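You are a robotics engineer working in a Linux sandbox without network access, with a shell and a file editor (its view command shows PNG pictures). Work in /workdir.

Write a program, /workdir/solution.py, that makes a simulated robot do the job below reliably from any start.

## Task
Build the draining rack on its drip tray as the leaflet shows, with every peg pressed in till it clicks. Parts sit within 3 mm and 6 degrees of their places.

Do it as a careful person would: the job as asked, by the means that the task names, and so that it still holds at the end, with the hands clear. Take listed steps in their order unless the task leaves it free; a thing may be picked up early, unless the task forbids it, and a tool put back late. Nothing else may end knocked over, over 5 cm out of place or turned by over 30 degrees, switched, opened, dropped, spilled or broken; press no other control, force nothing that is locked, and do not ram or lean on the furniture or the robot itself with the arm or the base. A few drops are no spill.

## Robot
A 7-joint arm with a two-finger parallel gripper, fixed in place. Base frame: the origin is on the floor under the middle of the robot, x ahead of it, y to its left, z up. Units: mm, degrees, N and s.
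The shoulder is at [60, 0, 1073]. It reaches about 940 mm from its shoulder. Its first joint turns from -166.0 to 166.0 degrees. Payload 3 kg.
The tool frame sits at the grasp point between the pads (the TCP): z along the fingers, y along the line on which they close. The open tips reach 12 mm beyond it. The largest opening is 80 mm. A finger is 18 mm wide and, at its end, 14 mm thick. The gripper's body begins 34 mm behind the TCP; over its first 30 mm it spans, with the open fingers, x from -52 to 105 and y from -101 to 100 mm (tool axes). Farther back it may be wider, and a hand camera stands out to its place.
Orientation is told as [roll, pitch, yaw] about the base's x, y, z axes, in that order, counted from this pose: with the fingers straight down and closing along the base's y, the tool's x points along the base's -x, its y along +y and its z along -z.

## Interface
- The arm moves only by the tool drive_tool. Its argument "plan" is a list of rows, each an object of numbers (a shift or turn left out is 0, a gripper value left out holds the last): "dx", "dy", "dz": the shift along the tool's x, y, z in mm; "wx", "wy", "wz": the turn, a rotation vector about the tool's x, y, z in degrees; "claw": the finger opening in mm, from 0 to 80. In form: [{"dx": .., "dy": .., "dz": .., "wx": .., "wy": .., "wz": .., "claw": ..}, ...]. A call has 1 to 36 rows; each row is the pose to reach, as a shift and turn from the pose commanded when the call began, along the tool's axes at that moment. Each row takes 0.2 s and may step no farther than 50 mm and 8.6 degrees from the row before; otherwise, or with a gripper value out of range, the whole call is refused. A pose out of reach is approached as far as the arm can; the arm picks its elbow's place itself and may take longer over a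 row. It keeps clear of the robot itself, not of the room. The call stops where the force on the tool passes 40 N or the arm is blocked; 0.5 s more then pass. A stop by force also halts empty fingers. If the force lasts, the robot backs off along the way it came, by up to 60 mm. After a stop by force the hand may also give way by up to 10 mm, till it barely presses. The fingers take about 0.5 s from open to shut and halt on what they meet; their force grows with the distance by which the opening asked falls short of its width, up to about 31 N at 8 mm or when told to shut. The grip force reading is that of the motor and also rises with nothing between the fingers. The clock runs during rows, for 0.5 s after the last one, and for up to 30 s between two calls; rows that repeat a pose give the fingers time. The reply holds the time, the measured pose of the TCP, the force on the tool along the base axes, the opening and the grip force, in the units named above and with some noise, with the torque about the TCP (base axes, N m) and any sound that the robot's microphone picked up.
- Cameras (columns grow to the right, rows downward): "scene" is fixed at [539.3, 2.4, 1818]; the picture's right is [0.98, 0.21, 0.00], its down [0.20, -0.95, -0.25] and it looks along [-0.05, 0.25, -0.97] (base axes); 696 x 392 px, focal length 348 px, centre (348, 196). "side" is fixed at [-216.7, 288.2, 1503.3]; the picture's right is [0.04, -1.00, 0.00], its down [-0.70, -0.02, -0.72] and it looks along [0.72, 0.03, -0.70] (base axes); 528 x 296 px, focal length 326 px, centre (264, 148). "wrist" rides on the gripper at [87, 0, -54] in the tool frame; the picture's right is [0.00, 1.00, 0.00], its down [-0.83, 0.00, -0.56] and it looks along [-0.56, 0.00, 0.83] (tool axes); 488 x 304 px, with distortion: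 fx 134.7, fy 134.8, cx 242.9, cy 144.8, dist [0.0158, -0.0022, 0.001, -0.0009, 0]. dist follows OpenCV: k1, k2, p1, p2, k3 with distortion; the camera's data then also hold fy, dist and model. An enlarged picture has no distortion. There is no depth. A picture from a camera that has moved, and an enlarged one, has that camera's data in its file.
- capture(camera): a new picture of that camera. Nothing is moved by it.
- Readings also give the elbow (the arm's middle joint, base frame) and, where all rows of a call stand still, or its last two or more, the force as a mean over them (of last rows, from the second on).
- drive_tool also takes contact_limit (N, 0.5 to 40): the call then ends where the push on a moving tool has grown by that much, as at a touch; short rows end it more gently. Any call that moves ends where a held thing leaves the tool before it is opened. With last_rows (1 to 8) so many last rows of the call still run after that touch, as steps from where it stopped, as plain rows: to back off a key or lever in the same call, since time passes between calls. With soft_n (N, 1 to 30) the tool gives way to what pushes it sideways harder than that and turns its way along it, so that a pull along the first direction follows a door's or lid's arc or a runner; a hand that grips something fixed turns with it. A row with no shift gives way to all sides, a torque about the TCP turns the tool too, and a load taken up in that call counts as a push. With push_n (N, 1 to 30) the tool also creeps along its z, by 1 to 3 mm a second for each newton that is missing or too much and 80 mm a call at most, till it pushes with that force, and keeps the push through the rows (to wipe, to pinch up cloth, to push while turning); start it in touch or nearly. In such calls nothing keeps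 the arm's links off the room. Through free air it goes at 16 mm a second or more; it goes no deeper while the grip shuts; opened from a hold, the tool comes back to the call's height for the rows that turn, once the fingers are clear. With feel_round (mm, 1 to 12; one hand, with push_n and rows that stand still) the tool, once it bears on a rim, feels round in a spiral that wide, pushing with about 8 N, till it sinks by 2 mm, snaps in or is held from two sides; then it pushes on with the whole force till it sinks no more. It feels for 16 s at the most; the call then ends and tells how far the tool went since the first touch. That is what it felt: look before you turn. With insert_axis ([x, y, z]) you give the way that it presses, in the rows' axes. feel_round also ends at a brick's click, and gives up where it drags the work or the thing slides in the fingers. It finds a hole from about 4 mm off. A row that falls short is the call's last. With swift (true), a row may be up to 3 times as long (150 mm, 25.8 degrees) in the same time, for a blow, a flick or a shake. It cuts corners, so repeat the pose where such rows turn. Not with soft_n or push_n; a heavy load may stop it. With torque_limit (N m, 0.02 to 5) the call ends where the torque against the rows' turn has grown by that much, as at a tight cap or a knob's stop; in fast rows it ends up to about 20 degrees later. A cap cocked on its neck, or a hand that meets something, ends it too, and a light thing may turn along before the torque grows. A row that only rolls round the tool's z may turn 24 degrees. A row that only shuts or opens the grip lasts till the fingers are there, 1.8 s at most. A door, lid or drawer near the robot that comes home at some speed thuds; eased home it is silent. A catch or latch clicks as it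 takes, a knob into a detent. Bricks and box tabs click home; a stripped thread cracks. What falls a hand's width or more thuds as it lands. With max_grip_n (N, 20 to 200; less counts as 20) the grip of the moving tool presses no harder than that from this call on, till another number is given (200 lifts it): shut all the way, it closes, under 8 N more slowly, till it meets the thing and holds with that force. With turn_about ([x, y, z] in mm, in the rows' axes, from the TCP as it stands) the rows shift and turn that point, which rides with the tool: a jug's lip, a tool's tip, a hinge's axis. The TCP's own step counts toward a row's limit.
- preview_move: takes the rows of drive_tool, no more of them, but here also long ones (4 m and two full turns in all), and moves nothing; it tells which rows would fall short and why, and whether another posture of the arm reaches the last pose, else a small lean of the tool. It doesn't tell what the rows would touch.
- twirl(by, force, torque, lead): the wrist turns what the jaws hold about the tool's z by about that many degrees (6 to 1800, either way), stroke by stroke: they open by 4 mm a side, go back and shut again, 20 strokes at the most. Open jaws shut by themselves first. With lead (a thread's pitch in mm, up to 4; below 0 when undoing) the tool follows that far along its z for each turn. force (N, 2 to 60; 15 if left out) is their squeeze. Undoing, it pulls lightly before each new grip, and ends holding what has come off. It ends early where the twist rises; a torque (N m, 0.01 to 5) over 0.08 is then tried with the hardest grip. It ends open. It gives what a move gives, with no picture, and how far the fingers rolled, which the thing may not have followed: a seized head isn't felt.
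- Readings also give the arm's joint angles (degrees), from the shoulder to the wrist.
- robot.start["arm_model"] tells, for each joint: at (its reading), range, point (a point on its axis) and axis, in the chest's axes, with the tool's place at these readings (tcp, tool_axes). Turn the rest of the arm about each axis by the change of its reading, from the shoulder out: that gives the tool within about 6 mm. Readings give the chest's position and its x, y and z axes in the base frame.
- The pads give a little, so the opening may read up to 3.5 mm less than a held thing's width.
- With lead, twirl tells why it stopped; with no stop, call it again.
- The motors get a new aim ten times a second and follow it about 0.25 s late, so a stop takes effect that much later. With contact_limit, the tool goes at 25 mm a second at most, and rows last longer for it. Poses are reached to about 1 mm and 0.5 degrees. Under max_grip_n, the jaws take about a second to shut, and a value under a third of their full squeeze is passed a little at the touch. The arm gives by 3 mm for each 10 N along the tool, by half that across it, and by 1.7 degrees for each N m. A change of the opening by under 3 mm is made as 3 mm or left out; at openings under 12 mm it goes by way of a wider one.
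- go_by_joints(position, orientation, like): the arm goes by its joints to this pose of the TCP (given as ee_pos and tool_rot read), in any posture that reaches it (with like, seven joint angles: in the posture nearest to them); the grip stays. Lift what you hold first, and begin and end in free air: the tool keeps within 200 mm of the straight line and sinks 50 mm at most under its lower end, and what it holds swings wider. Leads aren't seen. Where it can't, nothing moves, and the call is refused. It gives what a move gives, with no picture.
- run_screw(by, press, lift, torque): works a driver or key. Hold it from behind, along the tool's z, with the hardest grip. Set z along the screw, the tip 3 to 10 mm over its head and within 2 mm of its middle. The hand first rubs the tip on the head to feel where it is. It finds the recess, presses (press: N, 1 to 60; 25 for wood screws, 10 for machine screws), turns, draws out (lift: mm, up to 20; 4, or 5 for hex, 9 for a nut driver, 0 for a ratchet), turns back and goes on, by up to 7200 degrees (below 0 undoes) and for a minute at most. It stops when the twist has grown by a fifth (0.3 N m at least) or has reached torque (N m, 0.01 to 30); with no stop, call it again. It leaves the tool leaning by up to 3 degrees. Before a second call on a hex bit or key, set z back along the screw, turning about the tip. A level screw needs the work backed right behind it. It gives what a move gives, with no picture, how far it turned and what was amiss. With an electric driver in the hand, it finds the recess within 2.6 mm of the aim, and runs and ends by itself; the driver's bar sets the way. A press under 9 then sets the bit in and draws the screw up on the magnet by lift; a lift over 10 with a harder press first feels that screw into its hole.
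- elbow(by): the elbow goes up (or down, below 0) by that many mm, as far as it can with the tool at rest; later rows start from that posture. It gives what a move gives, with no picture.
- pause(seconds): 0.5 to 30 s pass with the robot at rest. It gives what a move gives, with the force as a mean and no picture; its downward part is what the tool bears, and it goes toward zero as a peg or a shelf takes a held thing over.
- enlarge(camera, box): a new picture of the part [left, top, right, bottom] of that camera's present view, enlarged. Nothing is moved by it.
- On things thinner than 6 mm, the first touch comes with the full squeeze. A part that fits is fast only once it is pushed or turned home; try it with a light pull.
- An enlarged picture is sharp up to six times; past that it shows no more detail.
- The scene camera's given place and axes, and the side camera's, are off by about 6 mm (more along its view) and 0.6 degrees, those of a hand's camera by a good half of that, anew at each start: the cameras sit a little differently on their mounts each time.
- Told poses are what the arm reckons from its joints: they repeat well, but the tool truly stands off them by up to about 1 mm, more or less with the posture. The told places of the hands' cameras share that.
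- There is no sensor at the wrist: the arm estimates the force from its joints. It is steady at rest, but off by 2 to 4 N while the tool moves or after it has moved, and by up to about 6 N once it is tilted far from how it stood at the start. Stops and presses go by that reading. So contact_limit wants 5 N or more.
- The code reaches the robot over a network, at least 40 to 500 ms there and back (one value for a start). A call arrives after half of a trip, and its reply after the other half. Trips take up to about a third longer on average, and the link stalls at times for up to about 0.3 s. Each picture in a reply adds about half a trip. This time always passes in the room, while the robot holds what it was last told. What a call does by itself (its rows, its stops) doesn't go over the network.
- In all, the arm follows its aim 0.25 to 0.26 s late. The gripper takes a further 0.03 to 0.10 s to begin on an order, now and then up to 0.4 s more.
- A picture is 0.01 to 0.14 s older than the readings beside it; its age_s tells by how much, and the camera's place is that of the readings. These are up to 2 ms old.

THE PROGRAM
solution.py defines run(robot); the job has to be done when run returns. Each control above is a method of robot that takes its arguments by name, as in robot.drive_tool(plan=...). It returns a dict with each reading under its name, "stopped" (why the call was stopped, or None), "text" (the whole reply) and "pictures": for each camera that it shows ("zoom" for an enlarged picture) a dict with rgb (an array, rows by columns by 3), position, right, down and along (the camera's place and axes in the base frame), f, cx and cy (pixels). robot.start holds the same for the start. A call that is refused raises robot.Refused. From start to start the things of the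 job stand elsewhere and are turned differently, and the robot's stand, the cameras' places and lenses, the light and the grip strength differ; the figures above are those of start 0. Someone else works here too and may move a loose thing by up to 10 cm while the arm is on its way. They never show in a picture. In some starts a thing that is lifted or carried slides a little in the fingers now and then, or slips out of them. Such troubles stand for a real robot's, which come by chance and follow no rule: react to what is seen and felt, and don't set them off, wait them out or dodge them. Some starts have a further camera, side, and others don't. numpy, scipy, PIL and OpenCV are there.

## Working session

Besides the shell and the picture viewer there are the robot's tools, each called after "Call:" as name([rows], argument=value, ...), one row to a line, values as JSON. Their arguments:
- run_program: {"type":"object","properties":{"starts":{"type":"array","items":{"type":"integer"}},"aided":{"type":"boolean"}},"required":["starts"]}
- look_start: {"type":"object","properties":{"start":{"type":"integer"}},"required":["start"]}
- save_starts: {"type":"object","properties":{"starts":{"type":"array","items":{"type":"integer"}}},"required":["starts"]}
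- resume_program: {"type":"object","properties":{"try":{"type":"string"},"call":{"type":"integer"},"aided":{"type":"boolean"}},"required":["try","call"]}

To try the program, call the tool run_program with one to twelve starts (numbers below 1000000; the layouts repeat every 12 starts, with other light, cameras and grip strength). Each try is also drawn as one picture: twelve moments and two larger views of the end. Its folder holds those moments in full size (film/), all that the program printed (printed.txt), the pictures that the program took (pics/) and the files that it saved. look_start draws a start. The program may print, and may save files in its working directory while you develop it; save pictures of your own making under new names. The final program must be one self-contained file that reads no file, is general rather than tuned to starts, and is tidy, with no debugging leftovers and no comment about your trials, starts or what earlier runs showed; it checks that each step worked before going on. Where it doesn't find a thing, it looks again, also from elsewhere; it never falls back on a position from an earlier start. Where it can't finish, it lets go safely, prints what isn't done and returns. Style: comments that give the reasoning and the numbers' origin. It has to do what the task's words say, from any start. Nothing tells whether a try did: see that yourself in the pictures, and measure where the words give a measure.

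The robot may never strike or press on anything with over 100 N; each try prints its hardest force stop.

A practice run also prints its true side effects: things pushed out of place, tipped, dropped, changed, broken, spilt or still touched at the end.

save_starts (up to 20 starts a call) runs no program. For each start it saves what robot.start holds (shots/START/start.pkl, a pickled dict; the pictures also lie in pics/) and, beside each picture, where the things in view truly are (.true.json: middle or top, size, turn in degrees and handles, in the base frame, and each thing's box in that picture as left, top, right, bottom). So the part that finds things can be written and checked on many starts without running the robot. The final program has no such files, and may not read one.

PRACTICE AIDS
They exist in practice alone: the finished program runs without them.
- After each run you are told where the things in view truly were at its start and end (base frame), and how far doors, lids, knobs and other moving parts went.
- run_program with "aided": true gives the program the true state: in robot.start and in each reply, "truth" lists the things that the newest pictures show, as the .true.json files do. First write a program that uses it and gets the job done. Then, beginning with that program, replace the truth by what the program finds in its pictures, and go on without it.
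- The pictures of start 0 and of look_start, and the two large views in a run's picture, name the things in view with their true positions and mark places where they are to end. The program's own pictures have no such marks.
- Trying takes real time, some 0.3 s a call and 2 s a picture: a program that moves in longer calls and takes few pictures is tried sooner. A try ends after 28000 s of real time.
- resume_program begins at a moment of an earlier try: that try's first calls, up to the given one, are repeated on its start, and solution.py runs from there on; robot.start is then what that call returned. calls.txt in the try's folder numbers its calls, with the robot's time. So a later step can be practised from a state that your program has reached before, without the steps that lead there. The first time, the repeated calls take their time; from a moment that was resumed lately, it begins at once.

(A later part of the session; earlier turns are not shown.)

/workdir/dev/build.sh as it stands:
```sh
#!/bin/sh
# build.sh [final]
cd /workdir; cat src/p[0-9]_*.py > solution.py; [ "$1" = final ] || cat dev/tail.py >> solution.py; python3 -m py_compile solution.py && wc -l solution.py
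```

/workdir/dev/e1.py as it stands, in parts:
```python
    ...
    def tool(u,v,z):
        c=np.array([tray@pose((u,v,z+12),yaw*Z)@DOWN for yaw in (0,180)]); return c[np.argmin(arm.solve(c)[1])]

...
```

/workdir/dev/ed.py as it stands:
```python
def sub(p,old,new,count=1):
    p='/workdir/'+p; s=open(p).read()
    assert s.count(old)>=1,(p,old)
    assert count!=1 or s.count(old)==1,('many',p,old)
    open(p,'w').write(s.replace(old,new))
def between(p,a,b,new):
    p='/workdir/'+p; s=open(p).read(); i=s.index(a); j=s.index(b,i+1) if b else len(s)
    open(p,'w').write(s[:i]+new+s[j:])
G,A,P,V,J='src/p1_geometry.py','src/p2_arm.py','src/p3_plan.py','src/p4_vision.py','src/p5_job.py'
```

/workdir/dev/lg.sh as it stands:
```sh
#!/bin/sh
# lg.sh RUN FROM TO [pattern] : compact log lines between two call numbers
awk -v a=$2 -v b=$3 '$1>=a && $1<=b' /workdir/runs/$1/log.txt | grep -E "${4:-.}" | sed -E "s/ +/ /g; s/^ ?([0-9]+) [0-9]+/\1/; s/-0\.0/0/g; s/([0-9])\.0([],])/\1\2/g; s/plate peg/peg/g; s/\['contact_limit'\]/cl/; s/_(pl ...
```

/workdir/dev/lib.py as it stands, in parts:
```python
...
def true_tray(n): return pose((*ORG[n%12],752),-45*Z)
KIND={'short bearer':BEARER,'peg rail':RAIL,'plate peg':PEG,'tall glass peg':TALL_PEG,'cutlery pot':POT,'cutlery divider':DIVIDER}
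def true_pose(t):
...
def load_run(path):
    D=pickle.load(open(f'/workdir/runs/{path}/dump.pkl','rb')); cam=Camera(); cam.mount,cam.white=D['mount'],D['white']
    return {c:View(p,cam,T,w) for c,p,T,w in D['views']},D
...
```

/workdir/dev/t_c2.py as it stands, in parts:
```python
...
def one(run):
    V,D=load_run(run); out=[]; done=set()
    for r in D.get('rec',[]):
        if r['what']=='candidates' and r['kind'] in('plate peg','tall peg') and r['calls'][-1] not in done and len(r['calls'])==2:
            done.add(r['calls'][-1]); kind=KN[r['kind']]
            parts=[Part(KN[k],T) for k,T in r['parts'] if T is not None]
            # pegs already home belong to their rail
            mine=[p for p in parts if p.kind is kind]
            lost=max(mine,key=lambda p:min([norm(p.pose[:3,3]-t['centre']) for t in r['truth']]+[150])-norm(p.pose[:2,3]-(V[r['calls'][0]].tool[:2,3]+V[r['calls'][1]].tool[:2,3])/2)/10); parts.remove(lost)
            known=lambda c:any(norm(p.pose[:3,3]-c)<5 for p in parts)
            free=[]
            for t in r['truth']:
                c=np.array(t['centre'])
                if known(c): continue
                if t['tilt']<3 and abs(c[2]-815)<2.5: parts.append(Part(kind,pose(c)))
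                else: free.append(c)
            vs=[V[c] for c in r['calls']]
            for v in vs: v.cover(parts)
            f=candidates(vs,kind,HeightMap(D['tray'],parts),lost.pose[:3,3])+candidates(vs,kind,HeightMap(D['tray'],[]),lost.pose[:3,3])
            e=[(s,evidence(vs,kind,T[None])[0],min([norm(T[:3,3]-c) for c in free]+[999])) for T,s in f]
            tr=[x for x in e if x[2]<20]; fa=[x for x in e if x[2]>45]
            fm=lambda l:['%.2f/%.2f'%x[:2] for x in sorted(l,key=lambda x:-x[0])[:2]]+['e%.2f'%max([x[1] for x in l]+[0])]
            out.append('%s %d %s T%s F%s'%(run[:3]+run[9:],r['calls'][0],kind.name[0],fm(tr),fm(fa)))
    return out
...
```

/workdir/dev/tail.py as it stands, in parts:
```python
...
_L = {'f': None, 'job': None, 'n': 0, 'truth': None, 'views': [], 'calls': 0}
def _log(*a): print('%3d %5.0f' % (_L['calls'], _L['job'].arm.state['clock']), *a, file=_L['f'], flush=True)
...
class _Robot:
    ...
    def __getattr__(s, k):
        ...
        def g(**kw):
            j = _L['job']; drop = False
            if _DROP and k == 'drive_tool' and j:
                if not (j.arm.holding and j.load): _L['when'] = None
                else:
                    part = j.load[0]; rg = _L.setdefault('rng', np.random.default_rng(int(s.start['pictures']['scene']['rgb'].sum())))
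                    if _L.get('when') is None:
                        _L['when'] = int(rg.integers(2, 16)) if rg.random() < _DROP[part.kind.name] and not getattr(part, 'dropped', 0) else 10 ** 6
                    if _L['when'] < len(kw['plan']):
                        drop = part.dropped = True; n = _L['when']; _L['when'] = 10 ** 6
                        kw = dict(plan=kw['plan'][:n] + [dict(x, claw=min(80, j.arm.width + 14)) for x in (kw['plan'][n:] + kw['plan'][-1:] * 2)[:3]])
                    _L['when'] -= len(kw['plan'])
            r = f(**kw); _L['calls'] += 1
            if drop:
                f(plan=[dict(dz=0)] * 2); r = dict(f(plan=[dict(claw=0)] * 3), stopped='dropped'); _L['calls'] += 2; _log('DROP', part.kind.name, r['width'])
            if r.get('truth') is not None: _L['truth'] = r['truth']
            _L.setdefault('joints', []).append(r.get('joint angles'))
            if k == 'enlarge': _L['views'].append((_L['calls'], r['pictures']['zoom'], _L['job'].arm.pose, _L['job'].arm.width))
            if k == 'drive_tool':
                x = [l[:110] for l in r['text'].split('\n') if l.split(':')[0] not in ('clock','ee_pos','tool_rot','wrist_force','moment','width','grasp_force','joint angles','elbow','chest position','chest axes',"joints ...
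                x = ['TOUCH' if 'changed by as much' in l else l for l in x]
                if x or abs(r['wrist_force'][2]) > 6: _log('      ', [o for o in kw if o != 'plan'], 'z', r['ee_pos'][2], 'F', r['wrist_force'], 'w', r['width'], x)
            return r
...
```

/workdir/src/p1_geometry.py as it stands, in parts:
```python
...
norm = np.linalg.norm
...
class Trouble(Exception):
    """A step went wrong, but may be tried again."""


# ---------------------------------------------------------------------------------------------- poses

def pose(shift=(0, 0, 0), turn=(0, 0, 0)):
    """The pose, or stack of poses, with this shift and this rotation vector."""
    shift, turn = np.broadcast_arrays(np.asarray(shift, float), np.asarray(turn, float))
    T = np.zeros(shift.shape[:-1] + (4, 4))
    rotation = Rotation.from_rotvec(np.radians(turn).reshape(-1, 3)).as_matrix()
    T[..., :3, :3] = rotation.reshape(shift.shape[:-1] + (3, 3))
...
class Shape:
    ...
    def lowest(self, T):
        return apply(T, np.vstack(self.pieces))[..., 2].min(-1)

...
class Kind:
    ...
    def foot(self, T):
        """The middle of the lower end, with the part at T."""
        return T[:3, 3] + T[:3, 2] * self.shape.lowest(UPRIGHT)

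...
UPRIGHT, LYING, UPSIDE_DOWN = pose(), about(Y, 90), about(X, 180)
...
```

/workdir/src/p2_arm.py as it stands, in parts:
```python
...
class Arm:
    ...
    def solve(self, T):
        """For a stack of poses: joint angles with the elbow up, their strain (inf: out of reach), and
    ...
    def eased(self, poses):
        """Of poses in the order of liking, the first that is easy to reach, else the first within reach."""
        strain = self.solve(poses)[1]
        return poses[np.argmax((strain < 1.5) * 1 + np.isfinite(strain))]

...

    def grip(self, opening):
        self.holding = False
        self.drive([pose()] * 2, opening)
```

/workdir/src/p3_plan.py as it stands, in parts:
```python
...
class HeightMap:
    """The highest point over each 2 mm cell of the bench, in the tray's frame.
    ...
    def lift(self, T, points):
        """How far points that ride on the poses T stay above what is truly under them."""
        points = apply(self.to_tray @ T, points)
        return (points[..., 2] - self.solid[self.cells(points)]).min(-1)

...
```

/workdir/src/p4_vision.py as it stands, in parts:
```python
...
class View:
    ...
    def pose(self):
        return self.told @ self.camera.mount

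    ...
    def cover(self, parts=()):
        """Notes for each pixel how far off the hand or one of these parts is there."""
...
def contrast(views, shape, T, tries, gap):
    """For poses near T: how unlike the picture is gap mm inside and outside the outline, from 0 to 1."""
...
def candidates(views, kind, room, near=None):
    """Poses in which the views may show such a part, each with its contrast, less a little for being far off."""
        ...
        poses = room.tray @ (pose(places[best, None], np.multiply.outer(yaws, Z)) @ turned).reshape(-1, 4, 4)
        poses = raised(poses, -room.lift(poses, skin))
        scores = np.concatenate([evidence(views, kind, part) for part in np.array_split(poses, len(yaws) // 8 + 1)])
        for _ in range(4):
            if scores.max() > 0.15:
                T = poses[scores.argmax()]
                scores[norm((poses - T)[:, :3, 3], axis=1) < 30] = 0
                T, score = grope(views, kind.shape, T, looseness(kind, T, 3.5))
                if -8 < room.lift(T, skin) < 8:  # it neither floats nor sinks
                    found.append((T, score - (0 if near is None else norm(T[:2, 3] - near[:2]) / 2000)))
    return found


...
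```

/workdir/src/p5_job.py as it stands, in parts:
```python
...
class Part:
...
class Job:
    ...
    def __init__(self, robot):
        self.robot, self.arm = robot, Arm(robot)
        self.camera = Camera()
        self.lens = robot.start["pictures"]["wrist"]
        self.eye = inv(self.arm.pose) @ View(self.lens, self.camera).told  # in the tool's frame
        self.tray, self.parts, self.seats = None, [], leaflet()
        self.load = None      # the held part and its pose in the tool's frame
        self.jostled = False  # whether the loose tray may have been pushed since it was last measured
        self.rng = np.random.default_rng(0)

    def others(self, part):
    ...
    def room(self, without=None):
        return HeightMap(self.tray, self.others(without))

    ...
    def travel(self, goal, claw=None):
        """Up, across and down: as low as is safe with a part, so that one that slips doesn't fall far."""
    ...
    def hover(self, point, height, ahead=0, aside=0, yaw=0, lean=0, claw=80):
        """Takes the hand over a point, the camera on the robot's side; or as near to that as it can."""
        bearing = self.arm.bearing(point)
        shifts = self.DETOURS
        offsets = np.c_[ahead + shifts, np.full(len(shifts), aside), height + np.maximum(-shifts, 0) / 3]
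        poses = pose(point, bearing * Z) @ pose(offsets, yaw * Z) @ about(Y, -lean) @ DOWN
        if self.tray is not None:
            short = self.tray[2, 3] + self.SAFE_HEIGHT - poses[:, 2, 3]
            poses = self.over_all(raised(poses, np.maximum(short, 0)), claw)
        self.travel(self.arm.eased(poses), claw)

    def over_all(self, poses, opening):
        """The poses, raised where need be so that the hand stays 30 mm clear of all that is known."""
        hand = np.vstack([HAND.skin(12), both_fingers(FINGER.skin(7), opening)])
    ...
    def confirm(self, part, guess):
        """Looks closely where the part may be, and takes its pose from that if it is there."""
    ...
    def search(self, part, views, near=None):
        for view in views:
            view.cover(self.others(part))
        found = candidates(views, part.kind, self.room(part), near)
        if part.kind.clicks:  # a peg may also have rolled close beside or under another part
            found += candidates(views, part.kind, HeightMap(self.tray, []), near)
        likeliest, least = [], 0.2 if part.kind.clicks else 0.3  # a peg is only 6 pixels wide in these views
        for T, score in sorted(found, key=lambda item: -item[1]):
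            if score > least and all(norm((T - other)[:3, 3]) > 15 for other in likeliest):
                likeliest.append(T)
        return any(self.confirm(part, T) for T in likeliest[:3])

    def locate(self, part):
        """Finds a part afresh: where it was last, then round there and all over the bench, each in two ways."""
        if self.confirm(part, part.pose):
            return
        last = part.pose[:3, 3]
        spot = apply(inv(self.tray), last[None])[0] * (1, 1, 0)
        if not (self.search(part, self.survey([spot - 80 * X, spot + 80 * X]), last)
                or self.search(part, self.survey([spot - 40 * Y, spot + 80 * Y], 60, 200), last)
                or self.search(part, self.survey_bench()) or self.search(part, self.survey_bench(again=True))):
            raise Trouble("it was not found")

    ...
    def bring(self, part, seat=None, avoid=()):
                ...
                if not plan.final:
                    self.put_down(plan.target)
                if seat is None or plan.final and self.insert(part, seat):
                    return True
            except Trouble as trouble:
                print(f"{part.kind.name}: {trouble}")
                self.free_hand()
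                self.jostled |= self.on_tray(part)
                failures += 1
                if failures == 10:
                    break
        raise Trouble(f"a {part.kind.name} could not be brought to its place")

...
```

```bash
cd /workdir/dev; python3 - <<'E'
from ed import *
sub(A, '''    def grip(self, opening):''', '''    def square_up(self):
        """Over many moves the elbow drifts aside, where it costs reach. This swings it back toward the top,
        by no joint over 35 degrees: then the tool strays by less than 25 mm meanwhile."""
        now = np.array(self.state["joint angles"])
        (upright,), (strain,), _ = self.solve(self.pose[None])
        if abs(now[2]) > 20 and np.isfinite(strain):
            like = now + (upright - now) * min(1, 35 / abs(upright - now).max())
            with suppress(self.robot.Refused):
                self.state = self.robot.go_by_joints(position=self.state["ee_pos"], like=like.tolist(),
                                                     orientation=self.state["tool_rot"])
                self.aim = self.pose

    def grip(self, opening):''')
sub(J, '''        self.travel(self.arm.eased(poses), claw)

''', '''        self.travel(self.arm.eased(poses), claw)
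        self.arm.square_up()

''')
E
cat > t_c3.py <<'E'
from lib import *
KN={k.name:k for k in KIND.values()}
def one(run):
    V,D=load_run(run); out=[]; done=set()
    for r in D.get('rec',[]):
        if r['what']=='candidates' and r['kind'] in('plate peg','tall peg') and r['calls'][-1] not in done and (len(r['calls'])==2 or len(done)<4):
            done.add(r['calls'][-1]); kind=KN[r['kind']]
            parts=[Part(KN[k],T) for k,T in r['parts'] if T is not None]
            mine=[p for p in parts if p.kind is kind]
            lost=max(mine,key=lambda p:min([norm(p.pose[:3,3]-t['centre']) for t in r['truth']]+[150])-norm(p.pose[:2,3]-(V[r['calls'][0]].tool[:2,3]+V[r['calls'][1]].tool[:2,3])/2)/10); parts.remove(lost)
            known=lambda c:any(norm(p.pose[:3,3]-c)<5 for p in parts)
            free=[]
            for t in r['truth']:
                c=np.array(t['centre'])
                if known(c): continue
                if t['tilt']<3 and abs(c[2]-815)<2.5: parts.append(Part(kind,pose(c)))
                else: free.append(c)
            vs=[V[c] for c in r['calls']]
            for v in vs: v.cover(parts)
            near=lost.pose[:3,3] if len(vs)==2 else None
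            f=candidates(vs,kind,HeightMap(D['tray'],parts),near)+candidates(vs,kind,HeightMap(D['tray'],[]),near)
            L=-2*kind.shape.lowest(UPRIGHT)
            e=[(s,*np.sort(contrast(vs,kind.shape,T,T@pose(np.outer((-L,L),Z)),1.5)),min([norm(T[:3,3]-c) for c in free]+[999])) for T,s in f]
            tr=[x for x in e if x[-1]<20]; fa=[x for x in e if x[-1]>45]
            fm=lambda l,n:['%.2f(%.2f %.2f)'%x[:3] for x in sorted(l,key=lambda x:-x[0])[:n]]
            print(('%s %d/%d %s T%s F%s'%(run[:3]+run[9:],r['calls'][0],len(vs),kind.name[0],fm(tr,1),fm(fa,3))).replace("'",''),flush=True)
for run in sys.argv[1:]: one(run)
E
timeout 560 python3 t_c3.py 027_start4810 024_start4810 024_start3604 024_start3611 024_start4801 024_start3600
```

```text
0274810 6/2 p T[] F[0.29(0.19 0.32), 0.29(0.19 0.32), 0.21(0.19 0.21)]
0274810 18/2 p T[] F[0.13(0.08 0.11), 0.13(0.08 0.11), 0.12(0.09 0.10)]
0274810 22/6 p T[0.27(0.17 0.17)] F[0.35(0.25 0.26), 0.35(0.25 0.26), 0.34(0.24 0.30)]
0274810 46/6 p T[] F[0.36(0.14 0.28), 0.36(0.14 0.28), 0.32(0.05 0.25)]
0274810 75/2 p T[] F[0.28(0.20 0.30), 0.28(0.20 0.30), 0.27(0.21 0.24)]
0274810 91/2 p T[] F[0.19(0.02 0.21), 0.15(0.13 0.14), 0.12(0.04 0.18)]
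0274810 148/2 p T[] F[0.16(0.04 0.18), 0.16(0.04 0.18), 0.16(0.09 0.10)]
0274810 152/2 p T[] F[0.15(0.14 0.18), 0.15(0.15 0.15), 0.15(0.15 0.15)]
0274810 208/2 p T[] F[0.27(0.21 0.27), 0.27(0.17 0.30), 0.27(0.17 0.30)]
0274810 224/2 p T[] F[0.16(0.04 0.18), 0.16(0.04 0.18), 0.14(0.04 0.16)]
0274810 281/2 p T[] F[0.28(0.25 0.32), 0.28(0.25 0.32), 0.27(0.18 0.29)]
0274810 297/2 p T[] F[0.22(0.12 0.22), 0.16(0.13 0.16), 0.10(0.08 0.17)]
0274810 357/2 p T[] F[0.28(0.19 0.32), 0.28(0.19 0.32), 0.28(0.28 0.31)]
0274810 373/2 p T[] F[0.20(0.09 0.11), 0.20(0.09 0.11), 0.17(0.06 0.13)]
0274810 433/2 p T[] F[0.28(0.20 0.30), 0.28(0.20 0.30), 0.27(0.22 0.30)]
0274810 449/2 p T[] F[0.18(0.04 0.20), 0.18(0.04 0.20), 0.18(0.04 0.18)]
0274810 468/2 p T[] F[0.17(0.09 0.10), 0.17(0.09 0.10), 0.17(0.08 0.10)]
0274810 472/2 p T[] F[0.15(0.05 0.06), 0.15(0.05 0.06), 0.15(0.05 0.16)]
0274810 492/2 p T[] F[0.27(0.20 0.31), 0.27(0.20 0.31), 0.27(0.17 0.30)]
0274810 508/2 p T[] F[0.16(0.14 0.19), 0.14(0.06 0.14), 0.14(0.10 0.14)]
0274810 528/2 p T[] F[0.28(0.27 0.31), 0.28(0.22 0.29), 0.28(0.22 0.29)]
0274810 544/2 p T[] F[0.13(0.04 0.14), 0.13(0.04 0.14), 0.13(0.07 0.10)]
0244810 219/2 p T[0.32(0.11 0.14)] F[0.24(0.26 0.27), 0.24(0.26 0.27), 0.23(0.25 0.27)]
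0244810 223/6 p T[0.27(0.14 0.15)] F[0.34(0.26 0.29), 0.34(0.26 0.29), 0.34(0.23 0.25)]
0244810 243/6 p T[] F[0.37(0.13 0.30), 0.37(0.13 0.30), 0.32(0.01 0.27)]
0244810 283/2 p T[0.26(0.08 0.13)] F[0.22(0.25 0.26), 0.22(0.25 0.26), 0.22(0.25 0.26)]
0244810 342/2 p T[0.34(0.08 0.12)] F[0.23(0.12 0.19), 0.23(0.27 0.27), 0.23(0.27 0.27)]
0244810 490/2 p T[] F[0.20(0.18 0.20), 0.20(0.18 0.20), 0.16(0.14 0.23)]
0243604 214/2 p T[0.38(0.07 0.15)] F[0.20(0.24 0.28), 0.20(0.24 0.28), 0.20(0.22 0.27)]
0243604 310/2 p T[0.39(0.10 0.19)] F[0.20(0.22 0.27), 0.20(0.22 0.27), 0.19(0.23 0.27)]
0243604 375/2 p T[0.37(0.13 0.17)] F[0.25(0.05 0.22), 0.20(0.18 0.27), 0.20(0.18 0.27)]
0243611 224/2 p T[0.38(0.07 0.11)] F[0.18(0.13 0.14), 0.18(0.13 0.14), 0.18(0.18 0.27)]
0243611 675/2 t T[0.50(0.11 0.14)] F[0.20(0.21 0.23), 0.20(0.21 0.23), 0.19(0.12 0.30)]
0244801 181/2 p T[0.47(0.07 0.07)] F[0.21(0.06 0.16), 0.21(0.06 0.16), 0.19(0.04 0.21)]
0244801 224/2 p T[0.41(0.07 0.10)] F[0.30(0.21 0.25), 0.30(0.21 0.25), 0.27(0.10 0.27)]
0244801 342/2 p T[0.45(0.05 0.12)] F[0.16(0.23 0.24), 0.16(0.23 0.24), 0.14(0.03 0.10)]
0244801 585/2 p T[0.44(0.15 0.16)] F[0.19(0.18 0.24), 0.19(0.18 0.24), 0.19(0.21 0.25)]
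0244801 649/2 p T[0.52(0.03 0.07)] F[0.28(0.20 0.26), 0.28(0.20 0.26), 0.25(0.13 0.21)]
0244801 710/2 p T[0.42(0.07 0.13)] F[0.32(0.17 0.19), 0.32(0.17 0.19), 0.31(0.17 0.18)]
0244801 928/2 t T[0.50(0.05 0.08)] F[0.41(0.05 0.05), 0.22(0.08 0.16), 0.22(0.08 0.16)]
0243600 508/2 p T[0.38(0.01 0.06)] F[0.21(0.13 0.17), 0.19(0.21 0.22), 0.19(0.21 0.22)]
```

```bash
cd /workdir/dev; python3 - <<'E'
from ed import *
sub(V, '''                if -8 < room.lift(T, skin) < 8:  # it neither floats nor sinks
''', '''                if kind.clicks:  # a peg ends; an edge of the furniture, which looks much like it, goes on
                    beyond = T @ pose(np.outer((-2, 2), kind.foot(UPRIGHT)))
                    score -= contrast(views, kind.shape, T, beyond, 1.5).max()
                if -8 < room.lift(T, skin) < 8:  # it neither floats nor sinks
''')
between(J, '''        likeliest, least = [], 0.2 if''', '''    def locate(''', '''        least = 0.04 if part.kind.clicks else 0.3  # a peg is only 6 pixels wide in these views
        likeliest = []
        for T, score in sorted(found, key=lambda item: -item[1]):
            if score > least and all(norm((T - other)[:3, 3]) > 15 for other in likeliest):
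                likeliest.append(T)
        likeliest.sort(key=lambda T: sum(norm(T[:3, 3] - spot) < 20 for spot in self.mirages))
        for T in likeliest[:3]:
            if self.confirm(part, T):
                return True
            self.mirages.append(T[:3, 3])
        return False

''')
sub(J, '''        self.rng = np.random.default_rng(0)
''', '''        self.mirages = []     # where a search has looked in vain: such places come last in the next one
        self.rng = np.random.default_rng(0)
''')
sub(J, '''            raise Trouble("it was not found")''', '''            raise Lost("it was not found")''')
sub(G, '''    """A step went wrong, but may be tried again."""
''', '''    """A step went wrong, but may be tried again."""

    gravity = 1  # how many of a part's ten tries it uses up


class Lost(Trouble):
    """A search all over the bench was in vain."""

    gravity = 3
''')
sub(J, '''                failures += 1
                if failures == 10:''', '''                failures += trouble.gravity
                if failures >= 10:''')
sub('dev/tail.py', '''            if k == 'enlarge':''', '''            if k == 'go_by_joints': _log('  SQUARE', np.round(_L['job'].arm.state['joint angles']), np.round(r['joint angles']), r['stopped'])
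            if k == 'enlarge':''')
E
./build.sh
```

```text
2095 solution.py
```

Call:
run_program(starts=[4810,4805,6002,6007], aided=true)

```text
start 4810: the program ran to its end; ended at 755 s after 721 calls; force stops 0; side effects: none; picture: runs/029_start4810/film.png
truly, at the start (base frame, mm): short bearer middle [361.0, 389.0, 758.0], turned 45.0 degrees; short bearer middle [322.0, 428.0, 758.0], turned 45.0 degrees; peg rail middle [297.0, 481.0, 758.0], turned 45.0 degrees; peg rail middle [258.0, 520.0, 758.0], turned 45.0 degrees; cutlery pot middle [817.0, -59.0, 790.0], turned 60.0 degrees; cutlery divider middle [665.0, -93.0, 799.0], turned -89.0 degrees; plate peg middle [608.0, 14.0, 785.0], turned -45.0 degrees; plate peg middle [647.0, 53.0, 785.0], turned -45.0 degrees; plate peg middle [686.0, 92.0, 785.0], turned -45.0 degrees; plate peg middle [725.0, 131.0, 785.0], turned -45.0 degrees; plate peg middle [643.0, -21.0, 785.0], turned -45.0 degrees; plate peg middle [682.0, 18.0, 785.0], turned -45.0 degrees; plate peg middle [721.0, 57.0, 785.0], turned -45.0 degrees; plate peg middle [760.0, 95.0, 785.0], turned -45.0 degrees; tall glass peg middle [764.0, 170.0, 810.0], turned -45.0 degrees; tall glass peg middle [799.0, 134.0, 810.0], turned -45.0 degrees
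truly, at the end (base frame, mm): short bearer middle [564.0, 236.0, 765.0], turned 45.0 degrees; short bearer middle [434.0, 366.0, 765.0], turned 45.0 degrees; peg rail middle [529.0, 331.0, 777.0], turned -45.0 degrees; peg rail middle [469.0, 272.0, 777.0], turned -45.0 degrees; cutlery pot middle [653.0, 211.0, 797.0], turned 80.0 degrees; cutlery divider middle [651.0, 211.0, 810.0], turned -46.0 degrees; plate peg middle [484.0, 376.0, 815.0], turned 0.0 degrees; plate peg middle [544.0, 316.0, 815.0], turned -78.0 degrees; plate peg middle [425.0, 316.0, 815.0], turned 37.0 degrees; plate peg middle [484.0, 257.0, 816.0], turned 49.0 degrees; plate peg middle [514.0, 346.0, 815.0], turned 135.0 degrees; plate peg middle [574.0, 287.0, 815.0], turned -75.0 degrees; plate peg middle [454.0, 287.0, 815.0], turned 73.0 degrees; plate peg middle [514.0, 227.0, 816.0], turned -66.0 degrees; tall glass peg middle [566.0, 156.0, 817.0], turned -44.0 degrees; tall glass peg middle [600.0, 122.0, 817.0], turned -48.0 degrees
plate peg: it did not click
plate peg: it slipped out of the fingers
divider: it slipped out of the fingers
tall peg: it slipped out of the fingers
The rack is built, and every peg has clicked.

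start 4805: the program ran to its end; ended at 1462 s after 964 calls; force stops 1, the hardest at 40 N; side effects: none; picture: runs/029_start4805/film.png
truly, at the start (base frame, mm): short bearer middle [342.0, 250.0, 758.0], turned 143.0 degrees; short bearer middle [251.0, 499.0, 758.0], turned 45.0 degrees; peg rail middle [197.0, 520.0, 758.0], turned 46.0 degrees; peg rail middle [122.0, 624.0, 743.0], turned -136.0 degrees; cutlery pot middle [827.0, 90.0, 790.0], turned -90.0 degrees; cutlery divider middle [801.0, -51.0, 749.0], turned -147.0 degrees; plate peg middle [537.0, 85.0, 785.0], turned -45.0 degrees; plate peg middle [576.0, 124.0, 785.0], turned -45.0 degrees; plate peg middle [615.0, 163.0, 785.0], turned -45.0 degrees; plate peg middle [654.0, 202.0, 785.0], turned -45.0 degrees; plate peg middle [573.0, 49.0, 785.0], turned -45.0 degrees; plate peg middle [612.0, 88.0, 785.0], turned -45.0 degrees; plate peg middle [651.0, 127.0, 785.0], turned -45.0 degrees; plate peg middle [689.0, 166.0, 785.0], turned -45.0 degrees; tall glass peg middle [693.0, 240.0, 810.0], turned -45.0 degrees; tall glass peg middle [728.0, 205.0, 810.0], turned -45.0 degrees
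truly, at the end (base frame, mm): short bearer middle [362.0, 437.0, 765.0], turned -135.0 degrees; short bearer middle [492.0, 306.0, 765.0], turned 45.0 degrees; peg rail middle [457.0, 401.0, 777.0], turned 135.0 degrees; peg rail middle [397.0, 342.0, 777.0], turned -45.0 degrees; cutlery pot middle [582.0, 281.0, 797.0], turned -81.0 degrees; cutlery divider middle [582.0, 281.0, 810.0], turned -137.0 degrees; plate peg middle [412.0, 446.0, 815.0], turned -3.0 degrees; plate peg middle [472.0, 386.0, 815.0], turned -78.0 degrees; plate peg middle [353.0, 386.0, 816.0], turned -62.0 degrees; plate peg middle [412.0, 327.0, 815.0], turned 90.0 degrees; plate peg middle [442.0, 416.0, 815.0], turned 42.0 degrees; plate peg middle [501.0, 356.0, 815.0], turned -83.0 degrees; plate peg middle [382.0, 357.0, 815.0], turned 19.0 degrees; plate peg middle [441.0, 297.0, 815.0], turned -166.0 degrees; tall glass peg middle [201.0, 443.0, 752.0], turned 46.0 degrees; tall glass peg middle [277.0, 539.0, 752.0], turned 46.0 degrees
plate peg: it slipped out of the fingers
plate peg: it slipped out of the fingers
plate peg: it slipped out of the fingers
divider: it slipped out of the fingers
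tall peg: it slipped out of the fingers
tall peg: it slipped out of the fingers
Stopped: row 1 steps farther than a row can; nothing moved
Not in place: 2 x tall peg

start 6002: the program ran to its end; ended at 1138 s after 898 calls; force stops 0; side effects: none; picture: runs/029_start6002/film.png
truly, at the start (base frame, mm): short bearer middle [396.0, 566.0, 758.0], turned 45.0 degrees; short bearer middle [357.0, 605.0, 758.0], turned 45.0 degrees; peg rail middle [332.0, 658.0, 758.0], turned 45.0 degrees; peg rail middle [233.0, 692.0, 758.0], turned -113.0 degrees; cutlery pot middle [938.0, 231.0, 790.0], turned 151.0 degrees; cutlery divider middle [797.0, 64.0, 799.0], turned -60.0 degrees; plate peg middle [643.0, 191.0, 785.0], turned -45.0 degrees; plate peg middle [682.0, 230.0, 785.0], turned -45.0 degrees; plate peg middle [721.0, 269.0, 785.0], turned -45.0 degrees; plate peg middle [760.0, 308.0, 785.0], turned -45.0 degrees; plate peg middle [679.0, 156.0, 785.0], turned -45.0 degrees; plate peg middle [718.0, 194.0, 785.0], turned -45.0 degrees; plate peg middle [757.0, 233.0, 785.0], turned -45.0 degrees; plate peg middle [796.0, 272.0, 785.0], turned -45.0 degrees; tall glass peg middle [799.0, 346.0, 810.0], turned -45.0 degrees; tall glass peg middle [834.0, 311.0, 810.0], turned -45.0 degrees
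truly, at the end (base frame, mm): short bearer middle [469.0, 543.0, 765.0], turned 45.0 degrees; short bearer middle [599.0, 413.0, 765.0], turned 45.0 degrees; peg rail middle [564.0, 509.0, 777.0], turned 135.0 degrees; peg rail middle [504.0, 449.0, 777.0], turned -45.0 degrees; cutlery pot middle [687.0, 387.0, 797.0], turned -179.0 degrees; cutlery divider middle [686.0, 387.0, 810.0], turned -47.0 degrees; plate peg middle [519.0, 553.0, 815.0], turned -19.0 degrees; plate peg middle [578.0, 494.0, 815.0], turned 16.0 degrees; plate peg middle [460.0, 494.0, 815.0], turned -5.0 degrees; plate peg middle [519.0, 435.0, 815.0], turned 75.0 degrees; plate peg middle [549.0, 524.0, 815.0], turned 31.0 degrees; plate peg middle [608.0, 464.0, 815.0], turned -86.0 degrees; plate peg middle [489.0, 464.0, 815.0], turned 11.0 degrees; plate peg middle [548.0, 405.0, 815.0], turned -64.0 degrees; tall glass peg middle [634.0, 299.0, 817.0], turned 47.0 degrees; tall glass peg middle [602.0, 333.0, 817.0], turned -38.0 degrees
plate peg: it slipped out of the fingers
plate peg: the fingers met something
plate peg: it slipped out of the fingers
plate peg: it slipped out of the fingers
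divider: it slipped out of the fingers
tall peg: it slipped out of the fingers
The rack is built, and every peg has clicked.

start 6007: the program ran to its end; ended at 1107 s after 797 calls; force stops 1, the hardest at 40 N; side effects: none; picture: runs/029_start6007/film.png
truly, at the start (base frame, mm): short bearer middle [351.0, 293.0, 758.0], turned 140.0 degrees; short bearer middle [244.0, 518.0, 758.0], turned -129.0 degrees; peg rail middle [234.0, 581.0, 758.0], turned 45.0 degrees; peg rail middle [169.0, 673.0, 752.0], turned -145.0 degrees; cutlery pot middle [827.0, 116.0, 790.0], turned -165.0 degrees; cutlery divider middle [666.0, 13.0, 799.0], turned 83.0 degrees; plate peg middle [573.0, 120.0, 785.0], turned -45.0 degrees; plate peg middle [612.0, 159.0, 785.0], turned -45.0 degrees; plate peg middle [651.0, 198.0, 785.0], turned -45.0 degrees; plate peg middle [689.0, 237.0, 785.0], turned -45.0 degrees; plate peg middle [608.0, 85.0, 785.0], turned -45.0 degrees; plate peg middle [647.0, 124.0, 785.0], turned -45.0 degrees; plate peg middle [686.0, 163.0, 785.0], turned -45.0 degrees; plate peg middle [725.0, 202.0, 785.0], turned -45.0 degrees; tall glass peg middle [728.0, 276.0, 810.0], turned -45.0 degrees; tall glass peg middle [764.0, 240.0, 810.0], turned -45.0 degrees
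truly, at the end (base frame, mm): short bearer middle [399.0, 471.0, 765.0], turned -135.0 degrees; short bearer middle [529.0, 341.0, 765.0], turned -135.0 degrees; peg rail middle [493.0, 436.0, 777.0], turned 135.0 degrees; peg rail middle [434.0, 377.0, 777.0], turned -45.0 degrees; cutlery pot middle [827.0, 116.0, 790.0], turned -165.0 degrees; cutlery divider middle [666.0, 13.0, 799.0], turned 83.0 degrees; plate peg middle [249.0, 550.0, 751.0], turned 180.0 degrees; plate peg middle [188.0, 621.0, 751.0], turned -28.0 degrees; plate peg middle [651.0, 198.0, 785.0], turned -45.0 degrees; plate peg middle [689.0, 237.0, 785.0], turned -45.0 degrees; plate peg middle [449.0, 480.0, 815.0], turned -6.0 degrees; plate peg middle [647.0, 124.0, 785.0], turned -45.0 degrees; plate peg middle [686.0, 163.0, 785.0], turned -45.0 degrees; plate peg middle [725.0, 202.0, 785.0], turned -45.0 degrees; tall glass peg middle [728.0, 276.0, 810.0], turned -45.0 degrees; tall glass peg middle [764.0, 240.0, 810.0], turned -45.0 degrees
rail: it slipped out of the fingers
plate peg: it slipped out of the fingers
plate peg: it slipped out of the fingers
plate peg: the arm did not get there
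plate peg: it met no catch, so it is upside down
plate peg: it has slid too far in the fingers
plate peg: it has slid too far in the fingers
plate peg: it has slid too far in the fingers
plate peg: it is no longer where it was
plate peg: it has slid too far in the fingers
plate peg: it has slid too far in the fingers
plate peg: it has slid too far in the fingers
plate peg: it has slid too far in the fingers
Stopped: a plate peg could not be brought to its place
Not in place: 7 x plate peg, 1 x pot, 1 x divider, 2 x tall peg
```

```bash
cd /workdir; dev/lg.sh 029_start4805 960 1500 "BRING|DROP|TROUBLE|OBST|SHOVE|PLAN|END|MISS|see|hold|40 N|leant|SQUARE" 190 | tail -42
```

```text
963 END real 902 s,cpu 131 s
```

```bash
cd /workdir; dev/lg.sh 029_start6007 250 800 "BRING|DROP|TROUBLE|OBST|SHOVE|PLAN|END|MISS|see|hold|40 N|leant" 200 | head -60
```

```text
256 see peg True [ 58.7 -10. 21.5] up[-0.89,-0.2,-0.42] s0.98 d0.99 n327 c0.73 ERR[-1.5 -0.7 -1.3] tilt 115/114 v030
257 PLAN peg lean 10>15 grip [-8.6 0. 15. ] open 22 VIA [-210. -20. -1.] up[-1,0,0]
269 hold d [0.1 0.5 0.5] [ 0.1 -0.7 0.2] s0.97 d0.96 fits1 n 151 w 10.6 ERR[-1.1 -0.8 -1.7] tilt 89/89 EXP[-0.5 -0.8 -1.2] tilt 90/89 v031
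274 BRING rail seat 3
283 see bearer True [91.9 0.7 13. ] up[0,0,1] s0.84 d0.79 n863 c0.63 ERR[-1.5 -0.6 -1.8] tilt 0/0 v033
287 see bearer True [-92.2 -0.3 13. ] up[0,0,1] s0.84 d0.80 n871 c0.69 ERR[-1.7 -0.3 -1.8] tilt 0/0 v034
291 see rail True [-270.1 -79.9 6.1] up[0,0,1] s0.78 d0.87 n1288 c0.82 ERR[-0.9 -1.3 -1.8] tilt 0/0 v035
292 PLAN rail lean 0>0 grip [ 0. -0. 3.] open 44 FINAL [ -0. -42.5 25. ] up[0,0,1]
303 hold d [-0.3 1.3 -0. ] [0.1 0.2 0.1] s0.98 d0.97 fits1 n 408 w 19.8 ERR[-2. -1.8 -1.8] tilt 0/0 EXP[-0.8 -1. -1.8] tilt 0/0 v036
312 see rail True [ -0.4 -41.8 25. ] up[0,0,1] s0.94 d0.94 n1804 c0.80 ERR[-0.8 -0.6 -1.8] tilt 0/0 v037
312 BRING peg seat 4
316 see rail True [-0.2 42.5 25. ] up[0,0,1] s0.94 d0.94 n1808 c0.79 ERR[-1.2 -1. -1.8] tilt 0/0 v038
320 see peg True [ 329.4 -125.1 33.1] up[0,0,1] s0.79 d0.75 n252 c0.61 ERR[-1. -0.2 -1.8] tilt 0/0 v039
321 PLAN peg lean 0>0 grip [-0. -0. 12.] open 36 FINAL [-63.1 42. 63. ] up[0,0,1]
333 DROP peg 0.0
333 TROUBLE ('it slipped out of the fingers',) [ 95. -25.1 137. ] up[0,0,-1] [32.5,16.7,2.9,126.4,-1.7,36.9,11.8] ['0.86']
342 see rail True [-0.3 42.4 25. ] up[0,0,1] s0.94 d0.95 n1809 c0.78 ERR[-1.4 -1. -1.8] tilt 0/0 v041
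346 see peg False [ 85.8 -19.4 73. ] up[-0.24,0.04,0.97] s0.42 d0.46 n257 c0.23 ERR[-34. 85.5 31.2] tilt 14/0 v042
354 see peg True [169.4 -56.8 40. ] up[0,0,-1] s0.90 d0.87 n253 c0.70 ERR[-1.1 0. -1.8] tilt 180/0 v043
355 PLAN peg lean 0>0 grip [-0. -0. 12.] open 36 FINAL [-63.3 41.8 63. ] up[0,0,1]
366 hold d [0.1 0.2 1.1] [-0. -0. 0.] s0.87 d0.83 fits1 n 63 w 11.2 ERR[-0.9 0.7 -2.4] tilt 0/0 EXP[-0.7 0.7 -1.2] tilt 0/0 v044
380 BRING peg seat 5
389 see rail True [ 0.1 42.3 25. ] up[0,0,1] s0.91 d0.90 n1598 c0.76 ERR[-1.2 -0.3 -1.8] tilt 0/0 v046
393 see peg True [279.6 -70.1 33. ] up[0,0,1] s0.84 d0.80 n252 c0.59 ERR[-1.4 -0.2 -1.8] tilt 0/0 v047
394 PLAN peg lean 0>0 grip [ 0. -0. 12.] open 36 FINAL [-20.9 42.1 63. ] up[0,0,1]
404 DROP peg 11.0
407 hold d [0. 0.4 0.4] [-0. -0. 0.] s0.61 d0.54 fits1 n 75 w 11.0 ERR[-2.5 4.6 22.4] tilt 0/10 EXP[-2.1 4.7 22.8] tilt 0/10 v048
411 TROUBLE ('the arm did not get there',) [-23. 46.4 107.3] up[0,0,-1] [29.4,30.2,18.7,112,-14.3,39.9,-49.1] ['0.64']
416 hold d [-0.2 -0.3 19.8] [-0. 0.1 0. ] s0.70 d0.66 fits1 n 89 w 11.0 ERR[ 5.6 2.8 -3.6] tilt 0/16 EXP[ 5.3 2.9 16.2] tilt 0/16 v049
426 see peg False [-237.1 -36.8 33. ] up[0,0,1] s0.32 d0.40 n255 c0.18 ERR[-52.1 5.1 32.2] tilt 0/90 v050
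434 see peg True [-197.8 -4.3 -1. ] up[-1,0,0] s0.88 d0.75 n276 c0.83 ERR[-1.3 0.3 -1.8] tilt 90/90 v051
437 END? 0.38 v052
441 END? 0.45 v053
442 PLAN none
442 SHOVE [-237.6 37.9 9. ] up[0,0,-1] [ 28.4 -28.1 0. ]
459 see rail True [ 1.2 42.8 25. ] up[0,0,1] s0.94 d0.93 n1609 c0.77 ERR[-1. -0.7 -1.9] tilt 0/0 v055
463 see peg True [-170.2 -30. -1. ] up[-1,0,0] s0.94 d0.85 n281 c0.82 ERR[-0.9 -1.4 -1.9] tilt 90/90 v056
464 PLAN peg lean 0>0 grip [-6.7 0. 30. ] open 20 VIA [-255. -50. -1.] up[-1,0,0]
476 hold d [-0.3 0.7 -0.5] [ 0. 0. -0.] s0.84 d0.73 fits1 n 95 w 10.6 ERR[-1.6 -1.6 -0.6] tilt 90/90 EXP[-0.9 -1.9 -1.1] tilt 90/90 v057
485 see peg True [-255.7 -49.2 -1.1] up[-1,0,0] s0.92 d0.78 n275 c0.83 ERR[-1. -1.6 -1.9] tilt 90/90 v058
486 PLAN peg lean 15>75 grip [ 8.3 2.2 30. ] open 36 FINAL [-19.8 42.7 63. ] up[0,0,1]
491 cl z 758.6 F [1.4,0.2,0] w 36.2 ['stopped in row 3: the force on the tool passed its limit at 40 N (the readings are from after the stop); the c']
498 hold d [-3.4 -0.4 -1. ] [0. 1. 0.] s0.93 d0.91 fits1 n 125 w 10.6 ERR[ 0.1 -0. -2. ] tilt 1/179 EXP[-1.4 1.2 0.9] tilt 0/179 v059
505 hold d [0.2 0.1 0.2] [0. 0.3 0. ] s0.96 d0.96 fits1 n 124 w 10.6 ERR[-1.4 0.2 -2. ] tilt 0/180 EXP[-1.2 -0. -2.1] tilt 0/180 v060
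512 see peg True [-20. 41.9 63.5] up[0,0,1] s0.89 d0.88 n211 c0.51 ERR[-1.8 -0.4 -1.4] tilt 0/180 v061
513 PLAN peg lean 0>0 grip [ 0. -0. 12.] open 36 FINAL [-19.8 42.7 63. ] up[0,0,1]
530 hold d [-0.2 1. -0.3] [ 0.2 0.1 -0. ] s0.72 d0.68 fits1 n 107 w 11.0 ERR[-1.3 -0.8 -1.7] tilt 0/179 EXP[-0.3 -0.4 -2.1] tilt 0/179 v062
530 TROUBLE ('it met no catch,so it is upside down',) [-19.9 45. 75.1] up[0,01,-1] [28.2,34.1,19.4,111.8,-18.4,36.9,-61] ['0.45']
535 hold d [-0.2 1. 0.3] [ 0.2 -0. -0. ] s0.79 d0.64 fits1 n 101 w 11.0 ERR[-0.1 -1.6 -1. ] tilt 179/179 EXP[-0.2 -0.5 -0.7] tilt 180/179 v063
550 see rail True [ 0.8 41.9 25. ] up[0,0,1] s0.91 d0.88 n1601 c0.76 ERR[-1. -1.1 -1.8] tilt 0/0 v065
554 see peg True [-256.3 -49.9 33.1] up[0,0,-1] s0.92 d0.93 n251 c0.59 ERR[-0.9 -0.8 -1.7] tilt 180/180 v066
555 PLAN peg lean 75>15 grip [ -8.6 0. -15. ] open 36 VIA [-255. -50. -1.] up[-1,0,0]
567 hold d [0.9 0.2 1.1] [ 0. -0.2 0.1] s0.96 d0.92 fits1 n 113 w 10.6 ERR[-1.8 0.2 -2.2] tilt 90/90 EXP[-1.6 0.8 -0.8] tilt 90/90 v067
577 see peg True [-251.4 -49.2 -1. ] up[-1,0,0] s0.90 d0.73 n278 c0.83 ERR[-1. -1.7 -1.8] tilt 90/90 v068
578 PLAN peg lean 30>60 grip [ 6.8 6.8 30. ] open 36 FINAL [-20.2 41.8 63. ] up[0,0,1]
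591 hold d [-0.1 1.7 0.1] [-0. -0.1 0.1] s0.92 d0.90 fits1 n 119 w 10.4 ERR[-2. -1. -0.5] tilt 0/0 EXP[-1.9 0.7 -0.5] tilt 0/0 v069
591 TROUBLE ('it has slid too far in the fingers',) [-13.1 48.7 132.3] up[-0.87,01,-0.5] [21.8,63.6,24.5,57.2,15.8,109.1,-138.5] ['0.69']
597 hold d [ 0.2 -1.2 0.5] [ 0.1 0.1 -0.2] s0.99 d0.97 fits1 n 137 w 10.4 ERR[-1.7 -1.5 -2. ] tilt 90/90 EXP[-2.9 -1.1 -1.6] tilt 90/90 v070
606 see peg True [-257. -51.9 -1. ] up[0.71,0.71,0] s0.94 d0.82 n279 c0.83 ERR[-0.8 -1.6 -1.9] tilt 90/90 v071
607 PLAN peg lean 30>60 grip [ 6.8 6.8 30. ] open 36 FINAL [-20.2 41.8 63. ] up[0,0,1]
```

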